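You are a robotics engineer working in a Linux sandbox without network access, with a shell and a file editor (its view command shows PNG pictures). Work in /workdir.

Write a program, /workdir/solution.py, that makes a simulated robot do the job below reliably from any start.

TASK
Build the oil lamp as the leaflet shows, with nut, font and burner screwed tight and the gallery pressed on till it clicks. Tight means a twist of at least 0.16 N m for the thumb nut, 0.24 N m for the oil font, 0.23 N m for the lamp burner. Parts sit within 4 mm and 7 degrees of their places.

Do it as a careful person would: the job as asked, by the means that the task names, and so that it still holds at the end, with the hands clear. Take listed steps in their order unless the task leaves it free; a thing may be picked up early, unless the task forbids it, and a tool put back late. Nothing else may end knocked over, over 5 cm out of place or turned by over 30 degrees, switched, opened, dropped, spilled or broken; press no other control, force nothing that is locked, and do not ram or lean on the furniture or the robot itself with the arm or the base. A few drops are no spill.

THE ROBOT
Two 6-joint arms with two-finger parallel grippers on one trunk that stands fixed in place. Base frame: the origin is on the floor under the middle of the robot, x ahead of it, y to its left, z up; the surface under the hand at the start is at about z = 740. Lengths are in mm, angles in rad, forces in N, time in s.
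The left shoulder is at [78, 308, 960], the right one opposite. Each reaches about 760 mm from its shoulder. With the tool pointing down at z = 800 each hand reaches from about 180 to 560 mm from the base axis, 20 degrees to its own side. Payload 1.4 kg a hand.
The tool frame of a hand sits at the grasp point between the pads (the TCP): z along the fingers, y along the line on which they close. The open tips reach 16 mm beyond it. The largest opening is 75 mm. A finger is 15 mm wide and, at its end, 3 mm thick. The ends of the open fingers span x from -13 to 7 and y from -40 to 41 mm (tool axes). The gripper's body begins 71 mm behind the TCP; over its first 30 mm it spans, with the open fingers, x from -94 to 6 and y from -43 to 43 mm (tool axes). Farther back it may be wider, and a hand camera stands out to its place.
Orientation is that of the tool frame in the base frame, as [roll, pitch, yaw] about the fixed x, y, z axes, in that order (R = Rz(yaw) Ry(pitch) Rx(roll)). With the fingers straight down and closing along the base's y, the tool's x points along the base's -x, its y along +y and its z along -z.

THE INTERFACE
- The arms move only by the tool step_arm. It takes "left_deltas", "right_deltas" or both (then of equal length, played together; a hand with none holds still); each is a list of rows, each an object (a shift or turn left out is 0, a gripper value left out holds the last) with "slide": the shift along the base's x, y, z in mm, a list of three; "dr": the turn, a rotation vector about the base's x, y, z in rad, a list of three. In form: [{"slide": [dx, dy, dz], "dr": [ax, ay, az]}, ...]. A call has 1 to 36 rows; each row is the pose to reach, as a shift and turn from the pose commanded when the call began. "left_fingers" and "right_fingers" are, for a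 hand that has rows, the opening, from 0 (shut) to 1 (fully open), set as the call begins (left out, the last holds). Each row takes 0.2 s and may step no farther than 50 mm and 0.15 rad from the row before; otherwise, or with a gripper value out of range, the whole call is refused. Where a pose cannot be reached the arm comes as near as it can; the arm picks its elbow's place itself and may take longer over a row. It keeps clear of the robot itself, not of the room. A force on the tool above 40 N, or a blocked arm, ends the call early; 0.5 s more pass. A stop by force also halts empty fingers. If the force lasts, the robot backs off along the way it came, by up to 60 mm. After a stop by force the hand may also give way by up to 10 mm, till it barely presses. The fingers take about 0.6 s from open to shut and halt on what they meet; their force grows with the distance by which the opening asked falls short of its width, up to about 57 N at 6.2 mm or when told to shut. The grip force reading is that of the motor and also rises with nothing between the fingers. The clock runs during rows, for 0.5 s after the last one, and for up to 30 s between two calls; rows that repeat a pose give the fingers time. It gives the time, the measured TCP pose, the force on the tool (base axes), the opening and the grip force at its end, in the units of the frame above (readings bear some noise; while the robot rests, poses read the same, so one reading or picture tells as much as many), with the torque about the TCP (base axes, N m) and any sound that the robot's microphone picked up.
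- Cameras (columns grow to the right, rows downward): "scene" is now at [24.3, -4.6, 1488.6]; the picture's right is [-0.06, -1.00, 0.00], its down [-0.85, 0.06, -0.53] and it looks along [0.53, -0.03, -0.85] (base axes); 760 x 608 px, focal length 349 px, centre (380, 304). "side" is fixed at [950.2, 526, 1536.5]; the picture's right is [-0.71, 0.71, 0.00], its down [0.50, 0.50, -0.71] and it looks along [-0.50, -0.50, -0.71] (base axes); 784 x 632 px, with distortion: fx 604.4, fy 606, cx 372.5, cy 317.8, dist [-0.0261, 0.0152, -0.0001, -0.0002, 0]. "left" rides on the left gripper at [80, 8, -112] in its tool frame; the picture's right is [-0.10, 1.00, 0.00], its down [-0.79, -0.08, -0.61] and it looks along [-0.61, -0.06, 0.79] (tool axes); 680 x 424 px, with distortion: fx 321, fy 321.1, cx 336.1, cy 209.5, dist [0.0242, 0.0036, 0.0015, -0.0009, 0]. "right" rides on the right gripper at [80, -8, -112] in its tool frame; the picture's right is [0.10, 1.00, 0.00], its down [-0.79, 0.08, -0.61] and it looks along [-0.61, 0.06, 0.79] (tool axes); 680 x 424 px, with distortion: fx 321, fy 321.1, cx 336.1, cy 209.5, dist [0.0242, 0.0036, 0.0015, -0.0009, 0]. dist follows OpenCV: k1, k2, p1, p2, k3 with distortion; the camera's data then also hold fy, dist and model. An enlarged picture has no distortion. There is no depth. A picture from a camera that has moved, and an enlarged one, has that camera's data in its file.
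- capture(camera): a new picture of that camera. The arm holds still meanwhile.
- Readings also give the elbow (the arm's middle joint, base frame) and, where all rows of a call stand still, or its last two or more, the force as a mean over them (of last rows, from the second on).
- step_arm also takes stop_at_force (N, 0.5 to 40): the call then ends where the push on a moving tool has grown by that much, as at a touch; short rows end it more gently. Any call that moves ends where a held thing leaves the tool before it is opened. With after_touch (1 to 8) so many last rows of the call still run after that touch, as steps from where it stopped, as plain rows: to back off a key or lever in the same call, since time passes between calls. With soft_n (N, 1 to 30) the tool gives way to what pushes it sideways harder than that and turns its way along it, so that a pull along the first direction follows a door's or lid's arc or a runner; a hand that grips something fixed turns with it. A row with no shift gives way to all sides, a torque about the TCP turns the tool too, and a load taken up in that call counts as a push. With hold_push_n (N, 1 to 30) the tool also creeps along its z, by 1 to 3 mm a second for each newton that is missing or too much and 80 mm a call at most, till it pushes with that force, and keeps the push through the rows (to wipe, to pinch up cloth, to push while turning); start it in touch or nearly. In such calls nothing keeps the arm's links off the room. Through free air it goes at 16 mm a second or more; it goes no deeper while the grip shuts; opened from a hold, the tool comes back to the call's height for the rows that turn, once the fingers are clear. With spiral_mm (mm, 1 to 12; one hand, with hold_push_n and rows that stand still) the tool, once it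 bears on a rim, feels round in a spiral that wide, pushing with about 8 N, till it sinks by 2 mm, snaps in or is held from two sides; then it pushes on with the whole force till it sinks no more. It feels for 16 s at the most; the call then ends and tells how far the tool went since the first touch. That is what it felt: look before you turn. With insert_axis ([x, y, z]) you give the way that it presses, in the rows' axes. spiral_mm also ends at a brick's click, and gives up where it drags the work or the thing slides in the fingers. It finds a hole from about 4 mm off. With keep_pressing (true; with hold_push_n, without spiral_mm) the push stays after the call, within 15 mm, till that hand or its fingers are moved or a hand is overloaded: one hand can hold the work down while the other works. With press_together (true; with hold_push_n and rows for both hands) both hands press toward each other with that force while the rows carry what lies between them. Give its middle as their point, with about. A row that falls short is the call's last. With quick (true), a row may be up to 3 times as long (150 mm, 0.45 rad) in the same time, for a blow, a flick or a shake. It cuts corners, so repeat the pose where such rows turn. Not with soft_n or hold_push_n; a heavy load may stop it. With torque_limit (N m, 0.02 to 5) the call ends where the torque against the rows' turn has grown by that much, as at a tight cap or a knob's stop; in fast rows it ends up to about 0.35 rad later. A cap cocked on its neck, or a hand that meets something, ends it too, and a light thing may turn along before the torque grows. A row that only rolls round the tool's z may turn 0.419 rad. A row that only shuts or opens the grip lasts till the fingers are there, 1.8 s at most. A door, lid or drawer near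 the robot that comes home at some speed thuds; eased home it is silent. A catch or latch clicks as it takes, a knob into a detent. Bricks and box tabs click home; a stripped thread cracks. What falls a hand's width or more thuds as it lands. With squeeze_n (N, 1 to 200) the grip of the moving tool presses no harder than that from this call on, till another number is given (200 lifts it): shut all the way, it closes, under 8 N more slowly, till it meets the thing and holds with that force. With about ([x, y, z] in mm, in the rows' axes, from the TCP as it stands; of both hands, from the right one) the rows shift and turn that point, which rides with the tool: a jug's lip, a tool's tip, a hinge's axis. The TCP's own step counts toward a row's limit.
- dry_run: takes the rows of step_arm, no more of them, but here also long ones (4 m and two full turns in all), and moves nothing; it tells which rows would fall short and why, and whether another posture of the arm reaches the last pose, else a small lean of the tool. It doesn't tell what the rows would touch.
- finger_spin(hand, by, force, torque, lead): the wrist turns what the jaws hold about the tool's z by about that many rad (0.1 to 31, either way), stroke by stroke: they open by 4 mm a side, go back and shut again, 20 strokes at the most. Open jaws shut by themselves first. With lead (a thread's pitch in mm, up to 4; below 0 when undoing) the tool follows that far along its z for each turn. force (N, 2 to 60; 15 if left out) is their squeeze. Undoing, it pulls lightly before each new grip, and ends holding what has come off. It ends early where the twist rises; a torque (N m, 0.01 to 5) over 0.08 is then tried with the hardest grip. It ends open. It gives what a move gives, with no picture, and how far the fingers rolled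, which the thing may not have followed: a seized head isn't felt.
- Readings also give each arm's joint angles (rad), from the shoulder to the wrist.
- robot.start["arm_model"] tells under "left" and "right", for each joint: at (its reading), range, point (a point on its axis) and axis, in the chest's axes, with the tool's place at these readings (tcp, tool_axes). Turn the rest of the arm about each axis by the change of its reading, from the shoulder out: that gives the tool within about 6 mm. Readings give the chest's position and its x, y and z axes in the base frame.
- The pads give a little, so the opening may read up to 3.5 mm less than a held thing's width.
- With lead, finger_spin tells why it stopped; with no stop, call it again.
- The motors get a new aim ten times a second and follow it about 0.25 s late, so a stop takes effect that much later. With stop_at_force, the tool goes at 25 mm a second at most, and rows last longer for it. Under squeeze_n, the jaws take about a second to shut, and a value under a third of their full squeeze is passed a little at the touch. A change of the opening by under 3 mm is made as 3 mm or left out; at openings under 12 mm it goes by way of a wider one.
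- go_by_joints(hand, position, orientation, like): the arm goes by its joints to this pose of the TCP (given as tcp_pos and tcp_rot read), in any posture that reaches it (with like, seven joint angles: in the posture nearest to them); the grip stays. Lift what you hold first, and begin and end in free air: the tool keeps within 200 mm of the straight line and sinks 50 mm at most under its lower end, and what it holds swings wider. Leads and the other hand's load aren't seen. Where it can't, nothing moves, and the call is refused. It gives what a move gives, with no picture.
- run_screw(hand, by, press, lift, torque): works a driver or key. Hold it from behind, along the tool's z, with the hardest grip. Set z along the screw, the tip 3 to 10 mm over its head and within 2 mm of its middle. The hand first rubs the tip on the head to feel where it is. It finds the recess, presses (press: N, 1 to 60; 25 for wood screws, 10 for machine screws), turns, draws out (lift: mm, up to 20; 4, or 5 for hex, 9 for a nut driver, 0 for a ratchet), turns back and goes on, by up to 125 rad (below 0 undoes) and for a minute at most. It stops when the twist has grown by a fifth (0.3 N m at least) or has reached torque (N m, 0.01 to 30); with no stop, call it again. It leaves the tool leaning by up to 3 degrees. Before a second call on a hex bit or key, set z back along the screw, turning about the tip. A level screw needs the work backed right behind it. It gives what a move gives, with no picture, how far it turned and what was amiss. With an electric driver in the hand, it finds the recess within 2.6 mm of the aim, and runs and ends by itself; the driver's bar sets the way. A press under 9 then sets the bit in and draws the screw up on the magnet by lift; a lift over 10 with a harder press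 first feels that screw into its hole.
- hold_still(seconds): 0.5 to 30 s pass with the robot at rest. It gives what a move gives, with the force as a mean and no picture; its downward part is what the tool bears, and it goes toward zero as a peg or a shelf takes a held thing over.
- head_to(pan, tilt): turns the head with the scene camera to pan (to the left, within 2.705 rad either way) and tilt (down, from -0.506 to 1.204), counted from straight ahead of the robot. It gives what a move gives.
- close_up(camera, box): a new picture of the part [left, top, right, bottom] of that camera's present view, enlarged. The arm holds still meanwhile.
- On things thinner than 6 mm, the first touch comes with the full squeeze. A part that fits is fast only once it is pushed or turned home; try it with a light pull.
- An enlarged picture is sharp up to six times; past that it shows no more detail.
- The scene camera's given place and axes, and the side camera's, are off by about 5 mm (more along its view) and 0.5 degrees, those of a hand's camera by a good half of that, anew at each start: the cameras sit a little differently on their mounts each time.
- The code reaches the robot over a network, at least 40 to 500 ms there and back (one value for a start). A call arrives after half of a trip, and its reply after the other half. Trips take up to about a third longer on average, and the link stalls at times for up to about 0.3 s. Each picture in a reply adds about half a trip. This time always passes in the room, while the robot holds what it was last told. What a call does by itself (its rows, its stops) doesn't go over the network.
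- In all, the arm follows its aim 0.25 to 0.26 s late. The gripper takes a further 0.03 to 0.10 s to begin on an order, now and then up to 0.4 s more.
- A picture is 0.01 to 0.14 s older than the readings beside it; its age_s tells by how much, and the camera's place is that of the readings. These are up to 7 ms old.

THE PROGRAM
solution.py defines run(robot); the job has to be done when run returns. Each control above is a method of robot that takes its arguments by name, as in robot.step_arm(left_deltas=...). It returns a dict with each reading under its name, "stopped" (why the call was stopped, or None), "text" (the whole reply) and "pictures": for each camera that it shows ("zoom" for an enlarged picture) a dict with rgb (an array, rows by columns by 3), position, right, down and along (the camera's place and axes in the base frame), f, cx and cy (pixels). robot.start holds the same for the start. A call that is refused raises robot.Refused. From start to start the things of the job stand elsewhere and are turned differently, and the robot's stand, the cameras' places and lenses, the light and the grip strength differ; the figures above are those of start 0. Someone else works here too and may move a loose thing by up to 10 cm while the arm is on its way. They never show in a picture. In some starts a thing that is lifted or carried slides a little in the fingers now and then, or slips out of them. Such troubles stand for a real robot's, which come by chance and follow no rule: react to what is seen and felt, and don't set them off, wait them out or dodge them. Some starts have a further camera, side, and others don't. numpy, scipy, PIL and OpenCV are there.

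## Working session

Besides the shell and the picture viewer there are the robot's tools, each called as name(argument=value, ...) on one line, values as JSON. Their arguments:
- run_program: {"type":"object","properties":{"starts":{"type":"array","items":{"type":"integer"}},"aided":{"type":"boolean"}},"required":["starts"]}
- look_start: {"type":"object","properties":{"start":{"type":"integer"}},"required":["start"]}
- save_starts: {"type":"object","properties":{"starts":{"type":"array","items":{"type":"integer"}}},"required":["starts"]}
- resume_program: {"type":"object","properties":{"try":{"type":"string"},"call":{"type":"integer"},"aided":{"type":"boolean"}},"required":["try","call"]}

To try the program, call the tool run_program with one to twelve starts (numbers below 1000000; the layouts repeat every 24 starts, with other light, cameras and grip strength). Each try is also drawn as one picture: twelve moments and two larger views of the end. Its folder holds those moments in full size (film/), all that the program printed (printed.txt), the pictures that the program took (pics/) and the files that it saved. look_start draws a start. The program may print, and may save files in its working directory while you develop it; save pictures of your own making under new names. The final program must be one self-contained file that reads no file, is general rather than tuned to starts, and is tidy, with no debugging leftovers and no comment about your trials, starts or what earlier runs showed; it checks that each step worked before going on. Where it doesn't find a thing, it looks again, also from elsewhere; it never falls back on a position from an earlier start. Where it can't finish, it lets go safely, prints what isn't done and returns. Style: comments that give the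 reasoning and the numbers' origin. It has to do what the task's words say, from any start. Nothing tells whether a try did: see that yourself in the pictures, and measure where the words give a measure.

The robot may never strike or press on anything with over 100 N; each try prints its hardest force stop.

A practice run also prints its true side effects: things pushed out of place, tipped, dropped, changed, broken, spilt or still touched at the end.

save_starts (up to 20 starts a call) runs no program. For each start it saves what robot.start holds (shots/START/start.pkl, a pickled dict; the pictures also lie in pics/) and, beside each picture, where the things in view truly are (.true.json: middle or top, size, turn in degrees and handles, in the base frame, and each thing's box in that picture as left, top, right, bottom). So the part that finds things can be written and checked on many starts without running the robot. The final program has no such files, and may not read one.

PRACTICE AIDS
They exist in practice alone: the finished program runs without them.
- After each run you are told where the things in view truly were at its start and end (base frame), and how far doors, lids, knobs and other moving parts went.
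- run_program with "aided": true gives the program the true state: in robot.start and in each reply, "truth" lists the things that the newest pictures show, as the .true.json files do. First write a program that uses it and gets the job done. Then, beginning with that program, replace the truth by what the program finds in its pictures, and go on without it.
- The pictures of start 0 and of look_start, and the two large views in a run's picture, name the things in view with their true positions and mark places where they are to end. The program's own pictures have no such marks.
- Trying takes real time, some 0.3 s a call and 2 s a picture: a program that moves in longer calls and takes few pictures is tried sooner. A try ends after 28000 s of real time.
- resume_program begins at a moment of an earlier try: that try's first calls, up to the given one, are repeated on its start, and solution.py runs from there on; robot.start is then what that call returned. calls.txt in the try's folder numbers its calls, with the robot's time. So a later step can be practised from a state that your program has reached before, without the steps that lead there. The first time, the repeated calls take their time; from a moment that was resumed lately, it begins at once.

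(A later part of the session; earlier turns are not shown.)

```bash
cd /workdir; cat src/7_*.py src/8_*.py
```

```text
# ---------------------------------------------------------------------------- moving and looking

FRICTION_LAG = 0.003        # rad by which a joint stops short of its command


def stated_pose(reply, hand):
    return pose(Rotation.from_euler('xyz', reply[hand + '_tcp_rot']).as_matrix(), reply[hand + '_tcp_pos'])


def between(A, B, steps):
    """The poses of a straight move from A to B, without A."""
    return [nudge(A, difference(B, A) * (k + 1) / steps) for k in range(steps)]


def steps_for(A, B, mm, rad):
    x = difference(B, A)
    return int(max(norm(x[3:]) / mm, norm(x[:3]) / rad)) + 1


class Rig:
    """The robot's controls, in terms of true poses."""

    def __init__(self, robot):
        self.robot = robot
        self.lens = {camera: View.of(camera, robot.start['pictures'][camera]) for camera in ('scene', *SIDE)}
        self.command = {hand: stated_pose(robot.start, hand) for hand in SIDE}
        self.world = World({hand: inv(self.command[hand]) @ self.lens[hand].stated for hand in SIDE})
        self.table = None
        self.bias = {hand: np.zeros(6) for hand in SIDE}
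        self.calibrated, self.clicked = set(), False
        self.note(robot.start)

    def note(self, reply):
        self.reply = reply
        for hand in SIDE:
            self.world.move_arm(hand, inverse(hand, stated_pose(reply, hand)))
            self.world.width[hand] = reply[hand + '_grip_width']

    def call(self, control, **arguments):
        try:
            reply = getattr(self.robot, control)(**arguments)
        except self.robot.Refused as refusal:
            raise Trouble(f'{control} was refused: {refusal}') from refusal
        self.clicked |= any('heard' in line and ('snap' in line or 'click' in line)
                            for line in reply.get('text', '').splitlines())
        if 'left_tcp_pos' in reply:
            self.note(reply)
        return reply

    def held(self, hand):
        return next(iter(self.world.borne_by(hand)), None)

    def balls(self, hand, opening=0):
        load = [part_balls(name, self.world.local[name]) for name in self.world.borne_by(hand)]
        return np.vstack(load + [hand_balls(self.world, hand, max(opening, self.world.width[hand]))])

    def space(self, hand, skip=()):
        return Space(self.world, self.table, hand, skip)

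    def take_over(self, hand):
        """Rows count from the robot's last command, which isn't known after a stop. A move by
        the joints to where the hand is makes it known again."""
        self.command[hand] = stated_pose(self.reply, hand)
        self.bias[hand] = np.zeros(6)
        self.call('go_by_joints', hand=hand, position=list(self.reply[hand + '_tcp_pos']),
                  orientation=list(self.reply[hand + '_tcp_rot']), like=list(self.reply[hand + '_joint angles']))

    def send(self, hand, poses, opening=None, **options):
        """Commands tool poses as the robot reads them. Gives True if the torque limit ended it."""
        rows = []
        for A, B in zip([self.command[hand], *poses], poses):
            rows += between(A, B, steps_for(A, B, 49, 0.148))
        if opening is not None:
            options[hand + '_fingers'] = float(np.clip(opening / 75, 0, 1))
        for first in range(0, len(rows), 36):
            chunk = rows[first:first + 36]
            deltas = [difference(T, self.command[hand]).tolist() for T in chunk]
            reply = self.call('step_arm', **{hand + '_deltas': [{'dr': x[:3], 'slide': x[3:]} for x in deltas]},
                              **options)
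            self.command[hand] = chunk[-1]
            stop = reply['stopped'] or ('it was out of reach' if 'out of reach' in reply['text'] else None)
            if stop:
                self.take_over(hand)
                if 'torque grew' in stop:
                    return True
                if 'left the tool' in stop and self.held(hand):
                    self.world.forget(self.held(hand))
                raise Trouble(f'the {hand} arm stopped: {stop}')
        return False

    def aim(self, hand, q, before, push, point):
        """The command that brings the soft joints to q, against friction and the load's weight,
        and makes a point of the tool push down with so many N."""
        torques = joint_torques(hand, q, [0, 0, -push], point) - self.world.load_torques(hand, q)
        lag = FRICTION_LAG * np.clip((q - before) / 0.0008, -1, 1)
        return (q + self.bias[hand] + lag + torques / STIFFNESS).clip(LOWEST + 0.01, HIGHEST - 0.01)

    def follow(self, hand, path, push=0.0, point=TIPS, **options):
        """Leads the joints through some readings, one a row."""
        steps = zip(path, [self.world.q[hand], *path], np.broadcast_to(push, len(path)))
        return self.send(hand, [forward(hand, self.aim(hand, *step, point)) for step in steps], **options)

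    def sweep(self, hand, postures, pace=50, **options):
        """Straight joint moves that ease in and out, at up to pace mm a row."""
        path = []
        for a, b in zip([self.world.q[hand], *postures], postures):
            tools = forward(hand, np.linspace(a, b, 9))
            count = sum(max(norm(x[3:]) / pace, norm(x[:3]) / 0.15) for x in map(difference, tools[1:], tools))
            t = np.linspace(0, 1, int(1.3 * count) + 2)[1:, None]
            path += list(a + (b - a) * (t + 3 * t ** 2 - 2 * t ** 3) / 2)
        self.follow(hand, path, **options)

    def travel(self, hand, goals, opening=None, margin=24):
        """Goes round all obstacles to a posture, or to the first of some that it can get to.
        With a load it goes at half the pace."""
        space, balls = self.space(hand), self.balls(hand, opening or 0)
        for goal in np.atleast_2d(goals)[:30:5]:
            for share in (1, 0.35):
                path = space.route(goal, balls, share * margin)
                if path is not None:
                    return self.sweep(hand, path, 25 if self.held(hand) else 50, opening=opening)
        raise Trouble(f'the {hand} arm finds no way')

    def park(self, hand):
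        if not self.parked(hand):
            if self.space(hand).route(PARKED, self.balls(hand), 24) is None and not self.parked(OTHER[hand]):
                self.travel(OTHER[hand], PARKED)
            self.travel(hand, PARKED)

    def parked(self, hand):
        return np.abs(self.world.q[hand] - PARKED).max() < 0.05

    def reading_for(self, hand, T):
        q = self.world.reading_for(hand, T)
        if not in_range(q, 0.01):
            raise Trouble(f'the {hand} arm falls short')
        return q

    def glide(self, hand, T, pace=15, **options):
        """Moves the tool straight to a true pose, at so many mm a row."""
        A, B = forward(hand, self.world.q[hand]), forward(hand, self.reading_for(hand, T))
        self.follow(hand, inverse(hand, np.array(between(A, B, steps_for(A, B, pace, 0.08)))), **options)

    def settle(self, hand, T, point, within, tries=6):
        """Brings a point of the tool to where it is in the pose T. Each call ends a few mrad
        off at random, so it tries again, and learns what the misses have in common."""
        for _ in range(tries):
            miss = norm((apply(T, point) - apply(self.world.pose(hand), point)) * [1, 1, 0.6])
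            if miss < within:
                return
            goal = self.reading_for(hand, T)
            self.glide(hand, T)
            gain = 0.5 if miss < 4 else 0.25
            self.bias[hand] = (self.bias[hand] + gain * (goal - self.world.q[hand])).clip(-0.025, 0.025)

    def fingers(self, hand, opening, squeeze=200):
        """Opens or shuts the grip where the hand is, and ends any push of the arm."""
        self.follow(hand, [self.world.q[hand]] * 3, opening=opening, squeeze_n=squeeze)

    def back_off(self, hand):
        """Draws an empty hand away from what it is near, along the freest of some lines."""
        tool = self.world.pose(hand)
        back, top = -tool[:3, 2], EYE[2, :3]
        ways = unit(np.array([back + 0.3 * top, back, top, back * [1, 1, 0] + 0.1 * top, tool[:3, 0]]))
        steps = np.array([4, 9, 15, 22, 30, 40, 50])
        readings = self.space(hand).readings(shift(steps[:, None, None] * ways) @ tool)
        gaps = self.space(hand).clearance(readings, self.balls(hand), 12)
        merit = np.where(in_range(readings), gaps + 4 * gaps.clip(None, 2), -20).sum(0) - np.arange(len(ways))
        best = merit.argmax()
        reached = steps[np.cumprod(in_range(readings[:, best])) > 0]
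        if len(reached):
            self.glide(hand, shift(reached[-1] * ways[best]) @ tool)

    def picture(self, camera, point=None, radius=None):
        """The camera's whole view, or so many mm round a point enlarged."""
        if point is None:
            view = View.of(camera, self.call('capture', camera=camera)['pictures'][camera])
        else:
            lens = self.lens[camera]
            X = apply(inv(self.world.eye(lens)), point)
            half = lens.size * np.clip(radius * lens.f[0] / max(X[2], 1) / lens.size[1], 1 / 12, 1 / 2)
            middle = lens.project(X).clip(half, lens.size - half)
            box = np.r_[middle - half, middle + half].tolist()
            view = View.of(camera, self.call('close_up', camera=camera, box=box)['pictures']['zoom'])
        if camera in SIDE:
            self.world.move_arm(camera, inverse(camera, view.stated @ inv(self.world.mount[camera])))
        return view

    def look(self, camera, point=None, radius=None):
        return self.world.observe(self.picture(camera, point, radius))


# ---------------------------------------------------------------------------- keeping track

class Scout:
    """Finds the things, and keeps checking that they are where they should be."""

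    def __init__(self, rig):
        self.rig, self.world = rig, rig.world

    def begin(self):
        rig = self.rig
        for hand in SIDE:
            rig.take_over(hand)
            rig.sweep(hand, [PARKED], opening=75)
        rig.call('head_to', pan=0.0, tilt=1.0)
        whole = rig.lens['scene'] = rig.picture('scene')
        rig.table = Table(whole)
        find(self.world, rig.table, [whole], ['leaflet'], least=0.3)
        find(self.world, rig.table, self.tiles(), self.lost())

    def lost(self):
        return [name for name in PARTS if name not in self.world.local and name != 'leaflet']

    def tiles(self):
        """The table top in eight enlarged pictures."""
        table = self.rig.table
        xy = grid([-0.5, 0.5], [-0.75, -0.25, 0.25, 0.75]) * table.half
        return [self.rig.picture('scene', point, 210) for point in apply(table.T, joined(xy, 20))]

    def close_look(self, camera, name):
        return self.rig.look(camera, self.world.middle(name), PARTS[name].reach + 40)

    def calibrate(self, hand):
        """Learns an arm's errors by viewing the known things from seven unlike postures. Till then
        the hand may be 40 mm from where it is read, so it stays high."""
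        rig, world = self.rig, self.world
        points = np.array([world.middle(name) for name in world.local if name != 'leaflet'])
        space = rig.space(hand)
        postures = np.vstack([space.viewpoints(point, [300, 380], [0.7, 1.0, 1.3], 80)[0]
                              for point in points[np.argsort(distance(hand, points))[:10:2]]])
        X = moved(np.linalg.inv(forward(hand, postures) @ world.mount[hand]), joined(points, 0))[..., :3]
        counts = (rig.lens[hand].inside(X, 30) & (X[..., 1] < 0) & (norm(X) < 550)).sum(1)
        postures = postures[np.argsort(-counts)[:max((counts >= 5).sum(), 40)]]
        novelty, good = np.full(len(postures), 9.0), 0
        for _ in range(14):
            posture = postures[novelty.argmax()]
            novelty = np.minimum(novelty, norm(postures - posture))
            rig.travel(hand, posture, margin=70)
            good += fitting(world.observe(rig.picture(hand), least=4)) >= 4
            if good == 7:
                return rig.park(hand)
        raise Trouble(f'the {hand} camera does not show the things')

    def expect(self, shares, name=None):
        """Checks what a picture showed. The thing that is wanted must be in it; at other loose
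        things that seem to be gone, the head takes a second look."""
        if name and shares.get(name, 0) < SEEN:
            raise Trouble(f'the {name} is not where it should be')
        for other in self.world.borne_by(None):
            if other != 'leaflet' and shares.get(other, 1) < 0.3:
                self.world.stray(other, 2)
                if self.close_look('scene', other).get(other, 1) < 0.4:
                    raise Trouble(f'the {other} is no longer where it was')

    def survey(self):
        """Checks all that is on the table, and looks for what is gone: with the head, then on
        the lamp, then with the hands from other sides."""
        rig, world = self.rig, self.world
        for hand in SIDE:
            rig.park(hand)
        tiles = self.tiles()
        loose = [name for name in world.borne_by(None) if name != 'leaflet']
        for name in loose:
            world.jostle(name, 2)
        results = [world.observe(tile) for tile in tiles]
        for name in loose:
            if max([shares[name] for shares in results if name in shares], default=1) < SEEN:
                if name == 'base':
                    self.find_lamp(tiles)
                else:
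                    world.forget(name)
        for name in find(world, rig.table, tiles, self.lost(), fallen=True):
            self.examine(name)
        for name in self.lost():
            self.hunt(name)

    def find_lamp(self, tiles):
        """Finds the base anew, and takes along what is on it."""
        world = self.world
        before, stack = world.pose('base'), {name: world.local[name] for name in world.borne_by('base')}
        for name in [*stack, 'base']:
            world.forget(name)
        now = world.pose('base') if find(world, self.rig.table, tiles, ['base'], least=0.35) else before
        quarters = round((yaw_of(before) - yaw_of(now)) / (np.pi / 2))
        world.put('base', now @ spin(quarters * np.pi / 2), turn=0.03, side=3)
        for name, T in stack.items():
            world.put(name, world.pose('base') @ T, 'base', turn=0.1, side=0.5, axial=1)

    def view_from(self, hand, point, distances, elevations, side=None):
        """Brings a hand's camera to see a point, if it can; best from the azimuth side."""
        postures, choices = self.rig.space(hand).viewpoints(point, distances, elevations, 30)
        cost = norm(postures - self.world.q[hand]) * 0.1 + np.abs(choices[:, 3]) * 0.2
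        if side is not None:
            cost += np.abs(wrap(choices[:, 0] - side))
        if len(cost):
            self.rig.travel(hand, postures[np.argsort(cost)], 75)
        return len(cost) > 0

    def examine(self, name):
        """From above, a part that is upside down looks much like an upright one. So one that may
        have fallen is viewed from near and low."""
        rig, world = self.rig, self.world
        before, point = world.pose(name), world.middle(name)
        hand = min(SIDE, key=lambda hand: distance(hand, point))
        rig.park(OTHER[hand])
        if PARTS[name].seat and self.view_from(hand, point, [260, 330], [0.6, 0.8]):
            rig.look(hand)
            view = rig.picture(hand, point, PARTS[name].reach + 50)
            world.forget(name)
            if not find(world, rig.table, [view], [name], True, point, 20):
                world.put(name, before)
                world.jostle(name, 5)

    def hunt(self, name):
        """Looks for a thing that the head doesn't see, beginning where it was last."""
        rig, world = self.rig, self.world
        points = joined(rig.table.points(250, 110), TABLE)
        points = points[np.argsort(norm(points - world.last_seen.get(name, points.mean(0))))]
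        if 'base' in world.local and PARTS[name].seat:
            point = apply(world.pose('base'), [0, 0, (PARTS[name].seat + world.lamp_top()) / 2])
            for hand in SIDE:
                rig.park(OTHER[hand])
                if self.view_from(hand, point, [330, 400], [0.3, 0.5]):
                    rig.look(hand)
                    if self.find_on_lamp(name, rig.picture(hand, point, 120)):
                        return
        for point in points:
            for hand in SIDE:
                rig.park(OTHER[hand])
                if self.view_from(hand, point, [330, 400], [0.9, 1.3], SIDE[hand] * np.pi / 2):
                    view = rig.picture(hand)
                    world.observe(view)
                    if find(world, rig.table, [view], [name], True, point, 220):
                        return self.examine(name)

    def find_on_lamp(self, name, view):
        """Looks for a part all along the lamp's axis."""
        world, part = self.world, PARTS[name]
        world.forget(name)
        lamp, eye = world.pose('base'), world.eye(view)
        screens = [piece for pieces in world.screens(view).values() for piece in pieces]
        coarse = view.coarse(part, norm(lamp[:3, 3] - eye[:3, 3]))
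        fits = [best_shift(coarse, eye, part.body, lamp @ up(z), np.array([lamp[:3, 2], eye[:3, 0]]), [9, 9],
                           others=screens) for z in np.arange(part.seat, world.lamp_top() + 10, 15)]
        if self.try_out(name, 'base', fits, view):
            return True
        world.forget(name)
        return False

    def try_out(self, name, parent, fits, view):
        """Starts from the best three of some (score, pose) in turn, till the part fits the view."""
        for _, T in sorted(fits, key=lambda fit: -fit[0])[:3]:
            self.world.put(name, T, parent, tilt=0.08, turn=0.1, side=2.5, axial=2.5)
            if self.world.observe(view, [name]).get(name, 0) > SEEN + 0.1:
                return True
        return False

    def check_hold(self, hand):
        """Sees how a part lies in the fingers now: it may have slid, or swung between the pads."""
        rig, world = self.rig, self.world
        name = rig.held(hand)
        part = PARTS[name]
        world.loosen(name, tilt=0.03, turn=0.03, side=1.5, axial=3)
        view = rig.picture(hand, world.middle(name), part.reach + 35)
        if world.observe(view).get(name, 0) > SEEN + 0.1:
            return
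        before, tool, eye = world.pose(name), world.pose(hand), world.eye(view)
        pads, coarse = tool @ shift([0, 0, 8]), view.coarse(part, norm(world.middle(name) - eye[:3, 3]))
        fits = [best_shift(coarse, eye, part.pieces, pads @ pose(ry(swing)) @ inv(pads) @ before,
                           tool[:3, [0, 2]].T, [30, 30], others=world.screens(view)[hand])
                for swing in np.arange(-0.8, 0.8, part.turn_step / 2)]
        if not self.try_out(name, hand, fits, view):
            world.put(name, before, hand, tilt=0.05, turn=0.05, side=2, axial=3)
            if world.observe(view).get(name, 0) < SEEN - 0.1:
                raise Trouble(f'the {name} is not to be seen in the fingers')
```

```bash
cd /workdir; cat src/9_*.py
```

```text
# ---------------------------------------------------------------------------- choosing how

SPINS = np.arange(32) * np.pi / 16
LIFT = 30       # mm over the table at which a part is taken up or brought down
OVER = 14       # mm over the lamp's top at which a part comes in

# A hold is the tool's pose in the part's frame. A Goal lists poses for the part, with their
# values, from which the tool must be able to rise so far.
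Goal = namedtuple('Goal', 'poses values rise')
Plan = namedtuple('Plan', 'merit hand grip hold rise tools')


def despun(hold):
    """The parts are round, so a hold is as good from any side. This is the one from azimuth 0."""
    return spin(-azimuth_of(hold)) @ hold


def trim_gaps(part, holds, width):
    """From the shut fingers to a part's spokes or knob."""
    if not part.trim:
        return np.full(holds.shape[:-2], 9.0)
    finger = FINGER_BALLS + [0, width / 2, 0, 0]
    return part_gaps(part, EYE, moved(holds, np.vstack([finger, finger * [1, -1, 1, 1]])), 9, part.trim)


class Planner:
    """Chooses hands, grips and places. It leaves out the other arm, which can make way."""

    def __init__(self, rig):
        self.rig, self.world = rig, rig.world
        self.lane = None        # from where the base stands to where it is to go
        self.failures, self.rng = 0, np.random.default_rng(0)

    def whim(self, shape):
        """Chance added to the merits, so that a way that has failed isn't taken again and again."""
        return self.rng.normal(0, min(self.failures, 3), shape)

    def loose(self):
        return [name for name in self.world.borne_by(None) if PARTS[name].seat]

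    def picks(self, hand, name, skip):
        """For each grip of a part: the best hold at each lean, their merits, and the rise."""
        world, part = self.world, PARTS[name]
        T, space = world.pose(name), self.rig.space(hand, [OTHER[hand], *skip])
        upright = tilt_of(T) < 0.3
        # A fallen part may have its grip so low that only the fingers' very ends get there.
        grips = part.grips[:1] if upright else part.grips + [Grip(part.grips[0].height, part.grips[0].width, 12.5)]
        tilts = np.arange(-28, 65, 6) * DEG if upright else np.arange(-180, 180, 6) * DEG
        for rank, grip in enumerate(grips):
            holds = grip.tool(EYE, np.arctan2(T[2, 1], T[2, 0]) + SPINS, tilts[:, None])
            tools = T @ holds
            rise = max(45, apply(T, part.skin[:, :3])[:, 2].max() - apply(T, [0, 0, grip.height])[2] + 35)
            if world.parent[name] == 'base':
                rise = max(rise, world.lamp_top(name) + OVER - world.local[name][2, 3])
            slope = np.abs(tools[..., 2, 1])
            usable = (slope < 0.25) & (tools[..., 2, 2] < -0.3) & (trim_gaps(part, holds, grip.width) > 3)
            merits = np.full(usable.shape, -np.inf)
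            merits[usable] = space.merit(tools[usable], hand_balls(world, hand, grip.opening), (0, 12, rise / 2, rise))
            # At a lean of 26 degrees the wrist is midway in its range, on the table and the lamp.
            merits -= 20 * slope + 2 * bool(rank) + upright * 0.1 * np.abs(tilts[:, None] / DEG - 26)
            merits += self.whim(merits.shape)
            best = np.arange(len(tilts)), merits.argmax(1)
            good = np.isfinite(merits[best])
            if good.any():
                yield grip, holds[best][good], merits[best][good], rise

    def put(self, hand, name, holds, merits, opening, goal, skip=()):
        """The best pair of a hold and a goal's pose: its merit, the hold's number, and the pose.
        Room is worth 6 at the most, so pairs of low value need not be tried."""
        space, balls = self.rig.space(hand, [OTHER[hand], name, *skip]), hand_balls(self.world, hand, opening)
        tools = goal.poses @ despun(holds)[:, None]
        values = merits[:, None] + goal.values + self.whim(len(goal.values))
        pairs = np.argwhere(tools[..., 2, 2] < -0.2)
        pairs = pairs[in_range(space.readings(tools[tuple(pairs.T)]))]
        pairs = pairs[np.argsort(-values[tuple(pairs.T)])]
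        best = -np.inf, None, None
        for first in range(0, len(pairs), 200):
            chunk = tuple(pairs[first:first + 200].T)
            if values[chunk][0] + 6 < best[0]:
                break
            total = values[chunk] + space.merit(tools[chunk], balls, np.linspace(0, goal.rise, 4))
            k = total.argmax()
            if total[k] > best[0]:
                best = total[k], chunk[0][k], goal.poses[chunk[1][k]]
        return best

    def plan(self, name, goal_for, skip=()):
        """The best way to take a part so that it can be put at its goal, or None."""
        plans = []
        for hand in SIDE:
            goal = goal_for(hand, name)
            for grip, holds, merits, rise in self.picks(hand, name, skip):
                merit, k, T = self.put(hand, name, holds, merits, grip.opening, goal, skip)
                if T is not None:
                    tools = [up(np.linspace(0, rise, 4)) @ self.world.pose(name) @ holds[k],
                             up(np.linspace(0, goal.rise, 4)) @ T @ despun(holds[k])]
                    plans.append(Plan(merit, hand, grip, holds[k], rise, np.vstack(tools)))
        return max(plans, key=lambda plan: plan.merit, default=None)

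    def place_for(self, hand, goal_for):
        """Where to put a part as it truly lies in the fingers."""
        name = self.rig.held(hand)
        T = self.put(hand, name, inv(self.world.local[name])[None], np.zeros(1),
                     min(75, self.world.width[hand] + 16), goal_for(hand, name))[2]
        if T is None:
            raise Trouble(f'the {name} cannot be put down as it is held')
        return T

    def blocker(self, name, goal_for):
        """The loose part that is most in the way of moving another, if any is."""
        others = [other for other in self.loose() if other != name]
        plan = self.plan(name, goal_for, others)
        if plan is None:
            return None
        balls = hand_balls(self.world, plan.hand, plan.grip.opening)

        def gap(other):
            space = self.rig.space(plan.hand, {OTHER[plan.hand], *PARTS} - {other})
            return space.clearance(space.readings(plan.tools), balls, 50, True).min()

        return min(others, key=gap, default=None)

    def on_lamp(self, hand, name):
        """Low on the rod there may be no room for the hand; from there the part can slide down."""
        part = PARTS[name]
        drops, spins = grid(np.arange(0, 81 if part.seat < 110 else 1, 8), SPINS).T
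        return Goal(self.world.pose('base') @ up(part.rest + drops) @ spin(spins), -0.05 * drops,
                    self.world.lamp_top(name) + OVER - part.rest)

    def on_site(self, hand, name):
        return Goal(pose(rz(SPINS), [*self.lane[1], TABLE]), 0 * SPINS, LIFT)

    def on_table(self, hand, name):
        """A free spot. Best the part is set down upright; else so that it falls upright, or
        onto its side with its foot away from the arm, from where the next grip gets it up."""
        part = PARTS[name]
        spots, values = self.free_spots(hand, name)
        tilts = np.arange(-174, 181, 6) * DEG
        rests = np.array([[part.resting_tilt(abs(wrap(tilt + d))) for d in (0, -0.1, 0.1)] for tilt in tilts])
        left = np.minimum(rests, np.pi - rests).max(1) if part.reversible else rests.max(1)
        k, j, azimuth = grid(range(len(spots)), range(len(tilts)), SPINS[::2]).T
        k, j = k.astype(int), j.astype(int)
        away = -np.sin(tilts[j]) * np.cos(azimuth - heading(hand, spots[k]))
        return Goal(part.lying(rz(azimuth) @ ry(tilts[j]), spots[k]),
                    values[k] - 30 * left[j] - 8 * np.abs(np.abs(tilts) - rests[:, 0])[j] + 3 * away, LIFT)

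    def off_lane(self, xy, lane):
        """The distance from the way that the base's plate sweeps; its corners are 92 mm out."""
        start, end = lane
        share = ((xy - start) @ (end - start) / max(norm(end - start), 1) ** 2).clip(0, 1)
        return norm(xy - start - np.multiply.outer(share, end - start)) - PARTS['base'].radius

    def free_spots(self, hand, name):
        """A few spots with room for a part and the fingers, well within reach, with their values."""
        world, part = self.world, PARTS[name]
        xy = self.rig.table.points(20, 40 + part.reach)
        room = np.min([part_gaps(PARTS[other], world.pose(other), joined(joined(xy, TABLE + 10), 0)[:, None], 130)
                       for other in world.local if other != name], 0)
        if self.lane is not None:
            room = np.minimum(room, self.off_lane(xy, self.lane) - 15)
        room -= part.radius if abs(world.pose(name)[2, 2]) > 0.95 else 1.3 * part.reach
        values = (0.15 * room.clip(None, 50) - 0.006 * norm(xy - world.middle(name)[:2])
                  - 0.04 * (np.abs(distance(hand, xy) - 410) - 60).clip(0) - 50 * (room < 10))
        chosen = []
        for k in np.argsort(-values):
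            if len(chosen) < 5 and all(norm(xy[k] - xy[j]) > 60 for j in chosen):
                chosen.append(k)
        return xy[chosen], values[chosen] - values.max()

    def in_lane(self, lane):
        return [name for name in self.world.borne_by(None) if name not in ('base', 'leaflet')
                and self.off_lane(self.world.middle(name)[:2], lane) < PARTS[name].radius + 8]

    def choose_site(self):
        """Each arm must reach the finished lamp's top and have room to watch it. They do so best 410
        to 450 mm from their shoulders, and hardly beyond 490. Each thing to be moved costs 1."""
        world = self.world
        start = world.pose('base')[:2, 3]

        def cost(xy):
            near, far = sorted(distance(hand, xy) for hand in SIDE)
            awkward = 0.04 * (max(far - 450, 0) + max(410 - near, 0)) + 0.2 * max(far - 490, 0)
            if norm(xy - start) < 1:
                return awkward
            if self.rig.table.margin(xy) < 100 or 'block' in self.in_lane((xy, xy)):
                return np.inf
            return awkward + 1.5 + len(self.in_lane((start, xy))) + 0.002 * norm(xy - start)

        site = min([start, *grid(np.arange(340.0, 481, 10), np.arange(-120.0, 121, 10))], key=cost)
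        self.lane = np.array([start, site])

    def strokes(self, name):
        """The hand and the lean that can turn a part farthest at a go, and the azimuths of that arc."""
        world, grip = self.world, PARTS[name].grips[0]
        options = []
        for hand in SIDE:
            space, balls = self.rig.space(hand, [OTHER[hand], name]), hand_balls(world, hand, grip.opening)
            azimuths = heading(hand, world.middle(name)) + np.arange(2, -2, -0.1)
            for tilt in np.arange(0, 50, 5) * DEG:
                tools = grip.tool(world.pose(name), azimuths, tilt)
                free = space.room(np.array([tools, up(25) @ tools]), balls) > 0
                ends = np.flatnonzero(np.diff(np.r_[0, free, 0])).reshape(-1, 2)
                options += [(0.1 * (last - first) - 2 * tilt + self.whim(()) / 5, hand, tilt, azimuths[first:last])
                            for first, last in ends]
        if not options:
            raise Trouble(f'no hand can turn the {name}')
        return max(options, key=lambda option: option[0])[1:]

    def watch_postures(self, hand, point, tools):
        """For the idle hand, to see a point from the side while the other comes to some poses;
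        the best first. Across the worker's line of sight it shows what the worker cannot tell."""
        worker, space = OTHER[hand], self.rig.space(hand)
        stops = [self.world.reading_for(worker, tool) for tool in tools]
        for reading in [*stops, (self.world.q[worker] + stops[-1]) / 2]:
            space.make_way(reading)
        postures, choices = space.viewpoints(point, [270, 320, 380, 440], [0.2, 0.35, 0.5], 30)
        azimuth, far, elevation, roll = choices.T
        cost = (np.abs(np.abs(wrap(azimuth - azimuth_of(tools[0]))) - 1.3) + np.abs(far - 330) / 400 + elevation
                + 0.1 * np.abs(roll) + 0.1 * norm(postures - self.world.q[hand])
                + (0.4 - SIDE[hand] * np.sin(azimuth)).clip(0))        # on its own side, it is out of the way
        return postures[np.argsort(cost + self.whim(len(cost)) / 10)]
```

```bash
cd /workdir; cat src/a_*.py
```

```text
# ---------------------------------------------------------------------------- the job

PITCH = 1.25        # mm a turn, measured on the nut
FEEL = 0.17         # N m: over the threads' running friction of about 0.1, so a part has met its seat


class Job:
    def __init__(self, robot):
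        self.rig = Rig(robot)
        self.world = self.rig.world
        self.scout, self.planner = Scout(self.rig), Planner(self.rig)

    # ------------------------------------------------------------------------ taking and leaving

    def fetch(self, name, goal_for, depth=0):
        """Takes a part so that it can be put at its goal, and gives the hand. Where that can't be
        done at once, it first moves what is in the way, or sets the part down more handily."""
        world, planner = self.world, self.planner
        for _ in range(5):
            if name not in world.local:
                raise Trouble(f'the {name} is not to be found')
            plan = planner.plan(name, goal_for)
            if plan is None and PARTS[name].reversible and tilt_of(world.pose(name)) > 1:
                world.turn_over(name)
                plan = planner.plan(name, goal_for)
            if plan is not None:
                self.pick(name, plan)
                return plan.hand
            blocker = planner.blocker(name, goal_for) if depth < 3 else None
            if blocker is None and goal_for != planner.on_lamp:
                break
            self.move_aside(blocker or name, depth + 1)
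        raise Trouble(f'no hand can get at the {name}')

    def move_aside(self, name, depth=0):
        self.set_down(self.fetch(name, self.planner.on_table, depth), self.planner.on_table)

    def pick(self, name, plan):
        rig, world, hand, grip = self.rig, self.world, plan.hand, plan.grip

        def aim(height):
            return up(height) @ world.pose(name) @ plan.hold

        rig.park(OTHER[hand])
        rig.travel(hand, rig.reading_for(hand, aim(plan.rise)), grip.opening)
        world.jostle(name, 4)
        self.scout.expect(rig.look(hand), name)
        rig.settle(hand, aim(plan.rise), grip.point, 3, tries=2)
        rig.glide(hand, aim(12))
        world.jostle(name, 1)
        self.scout.expect(self.scout.close_look(hand, name), name)
        self.grasp(hand, name, grip, aim(0))
        # Shutting centres the part between the pads.
        tool, T = world.pose(hand), world.pose(name)
        aside = (apply(T @ plan.hold, grip.point) - tool[:3, 3]) @ tool[:3, 1]
        lift = LIFT if world.parent[name] is None else plan.rise
        world.put(name, shift(-aside * tool[:3, 1]) @ T, hand, tilt=0.04, turn=0.03)
        rig.glide(hand, up(lift) @ tool, pace=8)
        self.scout.check_hold(hand)

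    def grasp(self, hand, name, grip, tool):
        self.rig.settle(hand, tool, grip.point, 0.9)
        self.rig.fingers(hand, 0, PARTS[name].squeeze)
        # The pads give, so the opening reads up to 3.5 mm less than the width.
        if not -5 < self.world.width[hand] - grip.width < 3:
            raise Trouble(f'the fingers did not close on the {name}')

    def release(self, hand):
        """Takes the arm's push off before the fingers open, so that it doesn't spring."""
        self.rig.follow(hand, [self.world.q[hand]] * 2)
        self.rig.fingers(hand, self.world.width[hand] + 17)

    def holding_at(self, hand, T):
        """The tool's pose that brings the held part to T."""
        return T @ despun(inv(self.world.local[self.rig.held(hand)]))

    def set_down(self, hand, goal_for, blind=False):
        rig, world, name = self.rig, self.world, self.rig.held(hand)
        part, T = PARTS[name], self.planner.place_for(hand, goal_for)
        rig.travel(hand, rig.reading_for(hand, self.holding_at(hand, up(LIFT) @ T)))
        if not blind:
            self.scout.expect(rig.look(hand))
            self.scout.check_hold(hand)
        rig.settle(hand, self.holding_at(hand, up(6) @ T), world.local[name][:3, 3], 2, tries=3)
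        rig.glide(hand, self.holding_at(hand, up(-1.5) @ T), pace=2)
        upright = tilt_of(T) < 0.01
        now = level(world.pose(name)) if upright else world.pose(name)
        world.put(name, part.lying(now[:3, :3], apply(now, part.mass_centre)[:2]))
        self.release(hand)
        world.jostle(name, 2.5)
        rig.back_off(hand)
        if upright and not blind:
            self.scout.expect(rig.look(hand), name)
        else:
            world.forget(name)
            self.scout.survey()

    # ------------------------------------------------------------------------ putting on

    def watch(self, hand, height, tools):
        """Has the idle hand look at a height of the lamp, to which the working one will come."""
        self.rig.travel(OTHER[hand], self.planner.watch_postures(OTHER[hand], self.world.on_axis(height), tools), 75)
        self.world.jostle('base', 1.5)
        self.scout.expect(self.rig.look(OTHER[hand]))

    def look_twice(self, hand, name, height):
        """Views a height of the lamp with both hands' cameras. The part must show in one, and so
        must the lamp."""
        radius = 45 + 0.8 * PARTS[name].radius
        results = [self.rig.look(camera, self.world.on_axis(height), radius) for camera in (OTHER[hand], hand)]
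        shown = {key for shares in results for key, share in shares.items() if share > SEEN}
        if name not in shown or not (shown - {name}) & {'base', *self.world.borne_by('base')}:
            raise Trouble(f'the {name} and the lamp are not where they should be')

    def bring_near(self, hand, tool):
        """Carries a part low over the table up to the lamp, so that it can't fall far on the way."""
        rig, world, name = self.rig, self.world, self.rig.held(hand)
        way = (world.middle(name) - world.on_axis(0)) * [1, 1, 0]
        beside = PARTS['base'].radius + PARTS[name].radius + 30
        if norm(way) > beside + 60:
            foot = (tool @ world.local[name])[2, 3] - TABLE
            space = rig.space(hand)
            postures = space.readings(shift(beside * unit(way)) @ up(np.array([40, 70, 110]) - foot) @ tool)
            free = in_range(postures) & (space.clearance(postures, rig.balls(hand), 20) >= 20)
            if free.any():
                rig.travel(hand, postures[free.argmax()])

    def put_on(self, hand, name):
        rig, world, part = self.rig, self.world, PARTS[name]
        goal = inv(world.pose('base')) @ self.planner.place_for(hand, self.planner.on_lamp)
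        top, lowest = world.lamp_top(), goal[2, 3]

        def at(height):
            return self.holding_at(hand, world.pose('base') @ up(height) @ spin(yaw_of(goal)))

        def line_up(height, within):
            self.look_twice(hand, name, height + 5)
            rig.settle(hand, at(height), world.local[name][:3, 3], within)

        self.bring_near(hand, at(top))
        self.watch(hand, part.mouth, [at(lowest), at(top + OVER)])
        rig.travel(hand, rig.reading_for(hand, at(top + OVER)))
        self.scout.check_hold(hand)
        if top > part.mouth + 5:        # it has to pass over what stands in the middle
            line_up(top + 4, 1.5)
        else:
            self.look_twice(hand, name, top + 10)
        rig.glide(hand, at(part.mouth + 5), pace=8)
        # The arm is soft, so 6 mm down is only a light touch if the part has missed.
        for _ in range(6):
            line_up(part.mouth + 2, 0.6)
            rig.glide(hand, at(part.mouth - 6), pace=2)
            world.loosen(name, tilt=0.02, side=0.5, axial=1.5)
            world.jostle('base', 0.5)
            self.look_twice(hand, name, part.mouth)
            place = world.on_lamp(name)[:3, 3]
            if place[2] < part.mouth - 2 and norm(place[:2]) < 2.5 + 0.03 * part.radius:
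                break
            rig.glide(hand, up(part.mouth + 5 - place[2]) @ world.pose(hand), pace=4)
            world.loosen(name, tilt=0.02, side=0.5, axial=1)
        else:
            raise Trouble(f'the {name} does not go on')
        if lowest < part.mouth - 12:
            rig.glide(hand, at(lowest + 4), pace=7)
        rig.glide(hand, at(lowest - 2), pace=2)
        world.put(name, world.pose('base') @ up(part.rest) @ spin(yaw_of(world.on_lamp(name))), 'base',
                  tilt=0.02, turn=0.05, side=0.5, axial=2.5)
        if part.twist:      # a first stroke catches the thread, so that it stands fast
            self.turn(hand, name, FEEL, 1.5)
        self.release(hand)
        rig.back_off(hand)
        self.inspect(hand, name)

    def inspect(self, hand, name):
        """Sees from the side where a part that has been let go is on the lamp."""
        rig, world, part = self.rig, self.world, PARTS[name]
        world.jostle('base', 1)
        view = rig.picture(OTHER[hand], world.middle(name), 70 + 0.5 * part.radius)
        shares = [world.observe(view), self.scout.close_look(hand, name)]
        if max(share.get(name, 0) for share in shares) < SEEN:
            point = world.on_axis((part.seat + world.lamp_top()) / 2)
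            if not self.scout.find_on_lamp(name, rig.picture(OTHER[hand], point, 120)):
                raise Trouble(f'the {name} is not on the lamp')

    def sits(self, name, height):
        """The task allows 4 mm and 7 degrees; sight is good to about 1 mm and 1.5 degrees."""
        if self.world.parent.get(name) != 'base':
            return False
        T = self.world.on_lamp(name)
        return T[2, 3] < height + 3 and norm(T[:2, 3]) < 3 and tilt_of(T) < 5.5 * DEG

    # ------------------------------------------------------------------------ screwing and pressing

    def turn(self, hand, name, limit, most=4.0, step=0.13):
        """Turns the gripped part clockwise, as far as the hand has room. Gives True if the twist
        reached the limit. The push catches the thread, and keeps the base from turning along."""
        rig, world, part = self.rig, self.world, PARTS[name]
        lamp, space = world.pose('base'), rig.space(hand, [name])
        start = inv(lamp) @ world.pose(hand)
        angles = np.arange(0, most, step)
        tools = lamp @ up(-PITCH * angles / (2 * np.pi)) @ spin(-angles) @ start
        free = space.room(np.array([tools, up(25) @ tools]), hand_balls(world, hand, world.width[hand] + 8)) > 0
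        free[:2] = True
        path = [world.reading_for(hand, tool) for tool in tools[np.cumprod(free) > 0]]
        push = np.minimum(1.5 * np.arange(1, len(path) + 1), 4)
        tight = rig.follow(hand, path, push, part.grips[0].point, torque_limit=limit)
        angle = (azimuth_of(start) - azimuth_of(inv(lamp) @ world.pose(hand)) + 0.5) % (2 * np.pi) - 0.5
        sunk = np.clip(world.local[name][2, 3] - part.seat, 0, PITCH * max(angle, 0) / (2 * np.pi))
        world.put(name, world.pose(name) @ up(-sunk) @ spin(-angle), 'base', tilt=0.005, turn=0.12, side=0.3, axial=0.7)
        return tight

    def screw(self, name):
        """Runs a part down till the twist rises, then tightens it slowly with a fresh grip, to a
        third over what is asked. If the fingers slip first, it tests for just what is asked."""
        rig, world, part = self.rig, self.world, PARTS[name]
        grip = part.grips[0]
        hand, tilt, azimuths = self.planner.strokes(name)

        def aim(azimuth, height=0):
            return up(height) @ grip.tool(world.pose(name), azimuth, tilt)

        def start():
            return azimuths[np.argmax(trim_gaps(part, inv(world.pose(name)) @ aim(azimuths), grip.width) > 5)]

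        rig.park(OTHER[hand])
        rig.travel(hand, rig.reading_for(hand, aim(start(), 25)), grip.opening)
        limits, stage = [FEEL, part.twist + 0.08, part.twist + 0.02], 0
        for _ in range(30):
            world.jostle('base', 1.5)
            self.scout.expect(rig.look(hand), name)
            azimuth = start()
            rig.glide(hand, aim(azimuth, 14 * bool(part.trim) + 3))
            self.grasp(hand, name, grip, aim(azimuth))
            tight = self.turn(hand, name, limits[stage], *((1.4, 0.05) if stage else ()))
            self.release(hand)
            if tight and stage:
                break
            stage = (stage + 1) % 3 if tight or stage else 0
            # Back round, and high enough to pass over the burner's knob.
            now = azimuths.mean() + wrap(azimuth_of(world.pose(hand)) - azimuths.mean())
            height = 14 * bool(part.trim) + 3
            rig.glide(hand, aim(now, height))
            arc = np.linspace(now, start(), int(abs(start() - now) / 0.13) + 2)[1:]
            rig.follow(hand, [rig.reading_for(hand, tool) for tool in aim(arc, height)])
        else:
            raise Trouble(f'the {name} does not get tight')
        rig.back_off(hand)
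        self.watch(hand, part.seat, [world.pose(hand)])
        world.loosen(name, axial=2)
        self.inspect(hand, name)
        if not self.sits(name, part.seat):
            raise Trouble(f'the {name} jams short of its seat')

    def press(self, name):
        """Presses the gallery home with both fingertips on its floor, either side of the wick.
        A grip on its wall would slide before it clicks."""
        rig, world = self.rig, self.world
        azimuths, tilts = grid(SPINS, np.array([25, 30, 35, 40]) * DEG).T
        R = lean(azimuths, tilts)
        # The tips are set so far ahead that the leaning fingers are midway between the walls.
        holds = pose(R, [0, 0, 8] + rz(azimuths)[..., 0] * (tilts[:, None] - 0.6) * 17 - R @ TIPS)
        merits = {hand: rig.space(hand, [OTHER[hand], name, 'wick', 'burner'])
                  .merit(world.pose(name) @ holds, hand_balls(world, hand, 23), (0, 34)) - 15 * tilts
                  + self.planner.whim(len(holds)) / 3 for hand in SIDE}
        hand = max(SIDE, key=lambda hand: merits[hand].max())

        def at(height):
            return world.pose(name) @ up(height) @ holds[merits[hand].argmax()]

        self.watch(hand, PARTS[name].mouth, [at(0), at(34)])
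        rig.travel(hand, rig.reading_for(hand, at(34)), 23)
        self.look_twice(hand, name, PARTS[name].mouth)
        rig.settle(hand, at(20), TIPS, 0.8)
        rig.glide(hand, at(-3), pace=4)
        touching, force = world.q[hand], 0
        while force < 36 and not rig.clicked:       # the robot stops a push of 40 N
            rig.follow(hand, [touching] * 4, push=force + np.arange(1, 5))
            force += 4
        rig.follow(hand, [touching] * 8, push=np.linspace(force, 0, 8))
        rig.glide(hand, at(32), pace=8)
        self.inspect(hand, name)
        if not rig.clicked:
            raise Trouble(f'the {name} does not click')

    # ------------------------------------------------------------------------ step by step

    def prepare(self):
        """Learns the arms' errors and brings the base to its site."""
        world, planner = self.world, self.planner
        for hand in SIDE:
            if hand not in self.rig.calibrated:
                self.scout.calibrate(hand)
                self.rig.calibrated.add(hand)
        if self.scout.lost():
            self.scout.survey()
        if 'base' not in world.local:
            raise Trouble('the base is not to be found')

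    def site_base(self):
        planner = self.planner
        planner.choose_site()
        if norm(planner.lane[1] - planner.lane[0]) > 1:
            for name in planner.in_lane(planner.lane):
                if PARTS[name].seat:
                    self.move_aside(name)
            self.set_down(self.fetch('base', planner.on_site), planner.on_site)
        planner.lane = np.array([self.world.pose('base')[:2, 3]] * 2)

    def add(self, name):
        part = PARTS[name]
        if not self.sits(name, part.rest):
            self.rig.clicked = False
            self.scout.expect(self.rig.look('scene'))
            self.put_on(self.fetch(name, self.planner.on_lamp), name)
            if not self.sits(name, part.rest):
                raise Trouble(f'the {name} does not sit right')
        if part.twist:
            self.screw(name)
        if name == 'gallery' and not self.rig.clicked:
            self.press(name)

    def free_hands(self):
        """Sets down what a hand holds, or leaves it on the lamp if it is too low to come off."""
        rig, world = self.rig, self.world
        for hand in SIDE:
            name = rig.held(hand)
            if name and name != 'base' and norm(world.on_lamp(name)[:2, 3]) < 30:
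                rise = world.lamp_top() + OVER - world.on_lamp(name)[2, 3]
                rig.glide(hand, up(max(rise, 0)) @ world.pose(hand), pace=7)
            if name:
                self.set_down(hand, self.planner.on_site if name == 'base' else self.planner.on_table, blind=True)
            elif not rig.parked(hand):
                self.release(hand)
                rig.back_off(hand)

    def attempt(self, step, *arguments):
        """Does a step. After any trouble it frees the hands, looks over the table and tries again."""
        for self.planner.failures in range(8):
            try:
                if self.planner.failures:
                    self.free_hands()
                    self.scout.survey()
                step(*arguments)
                return True
            except Trouble as trouble:
                print(f'Trouble: {trouble}.')
        return False

    def finish(self):
        self.free_hands()
        for hand in SIDE:
            self.rig.park(hand)

    def build(self):
        """Gives the parts that are not done."""
        self.scout.begin()
        if not (self.attempt(self.prepare) and self.attempt(self.site_base)):
            return ORDER
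        for k, name in enumerate(ORDER):
            if not self.attempt(self.add, name):
                return ORDER[k:]
            print(f'The {name} is on.')
        return []


def run(robot):
    job = Job(robot)
    left = job.build()
    job.attempt(job.finish)
    print('Not done: ' + ', '.join(left) + '.' if left else 'The lamp is built.')
```

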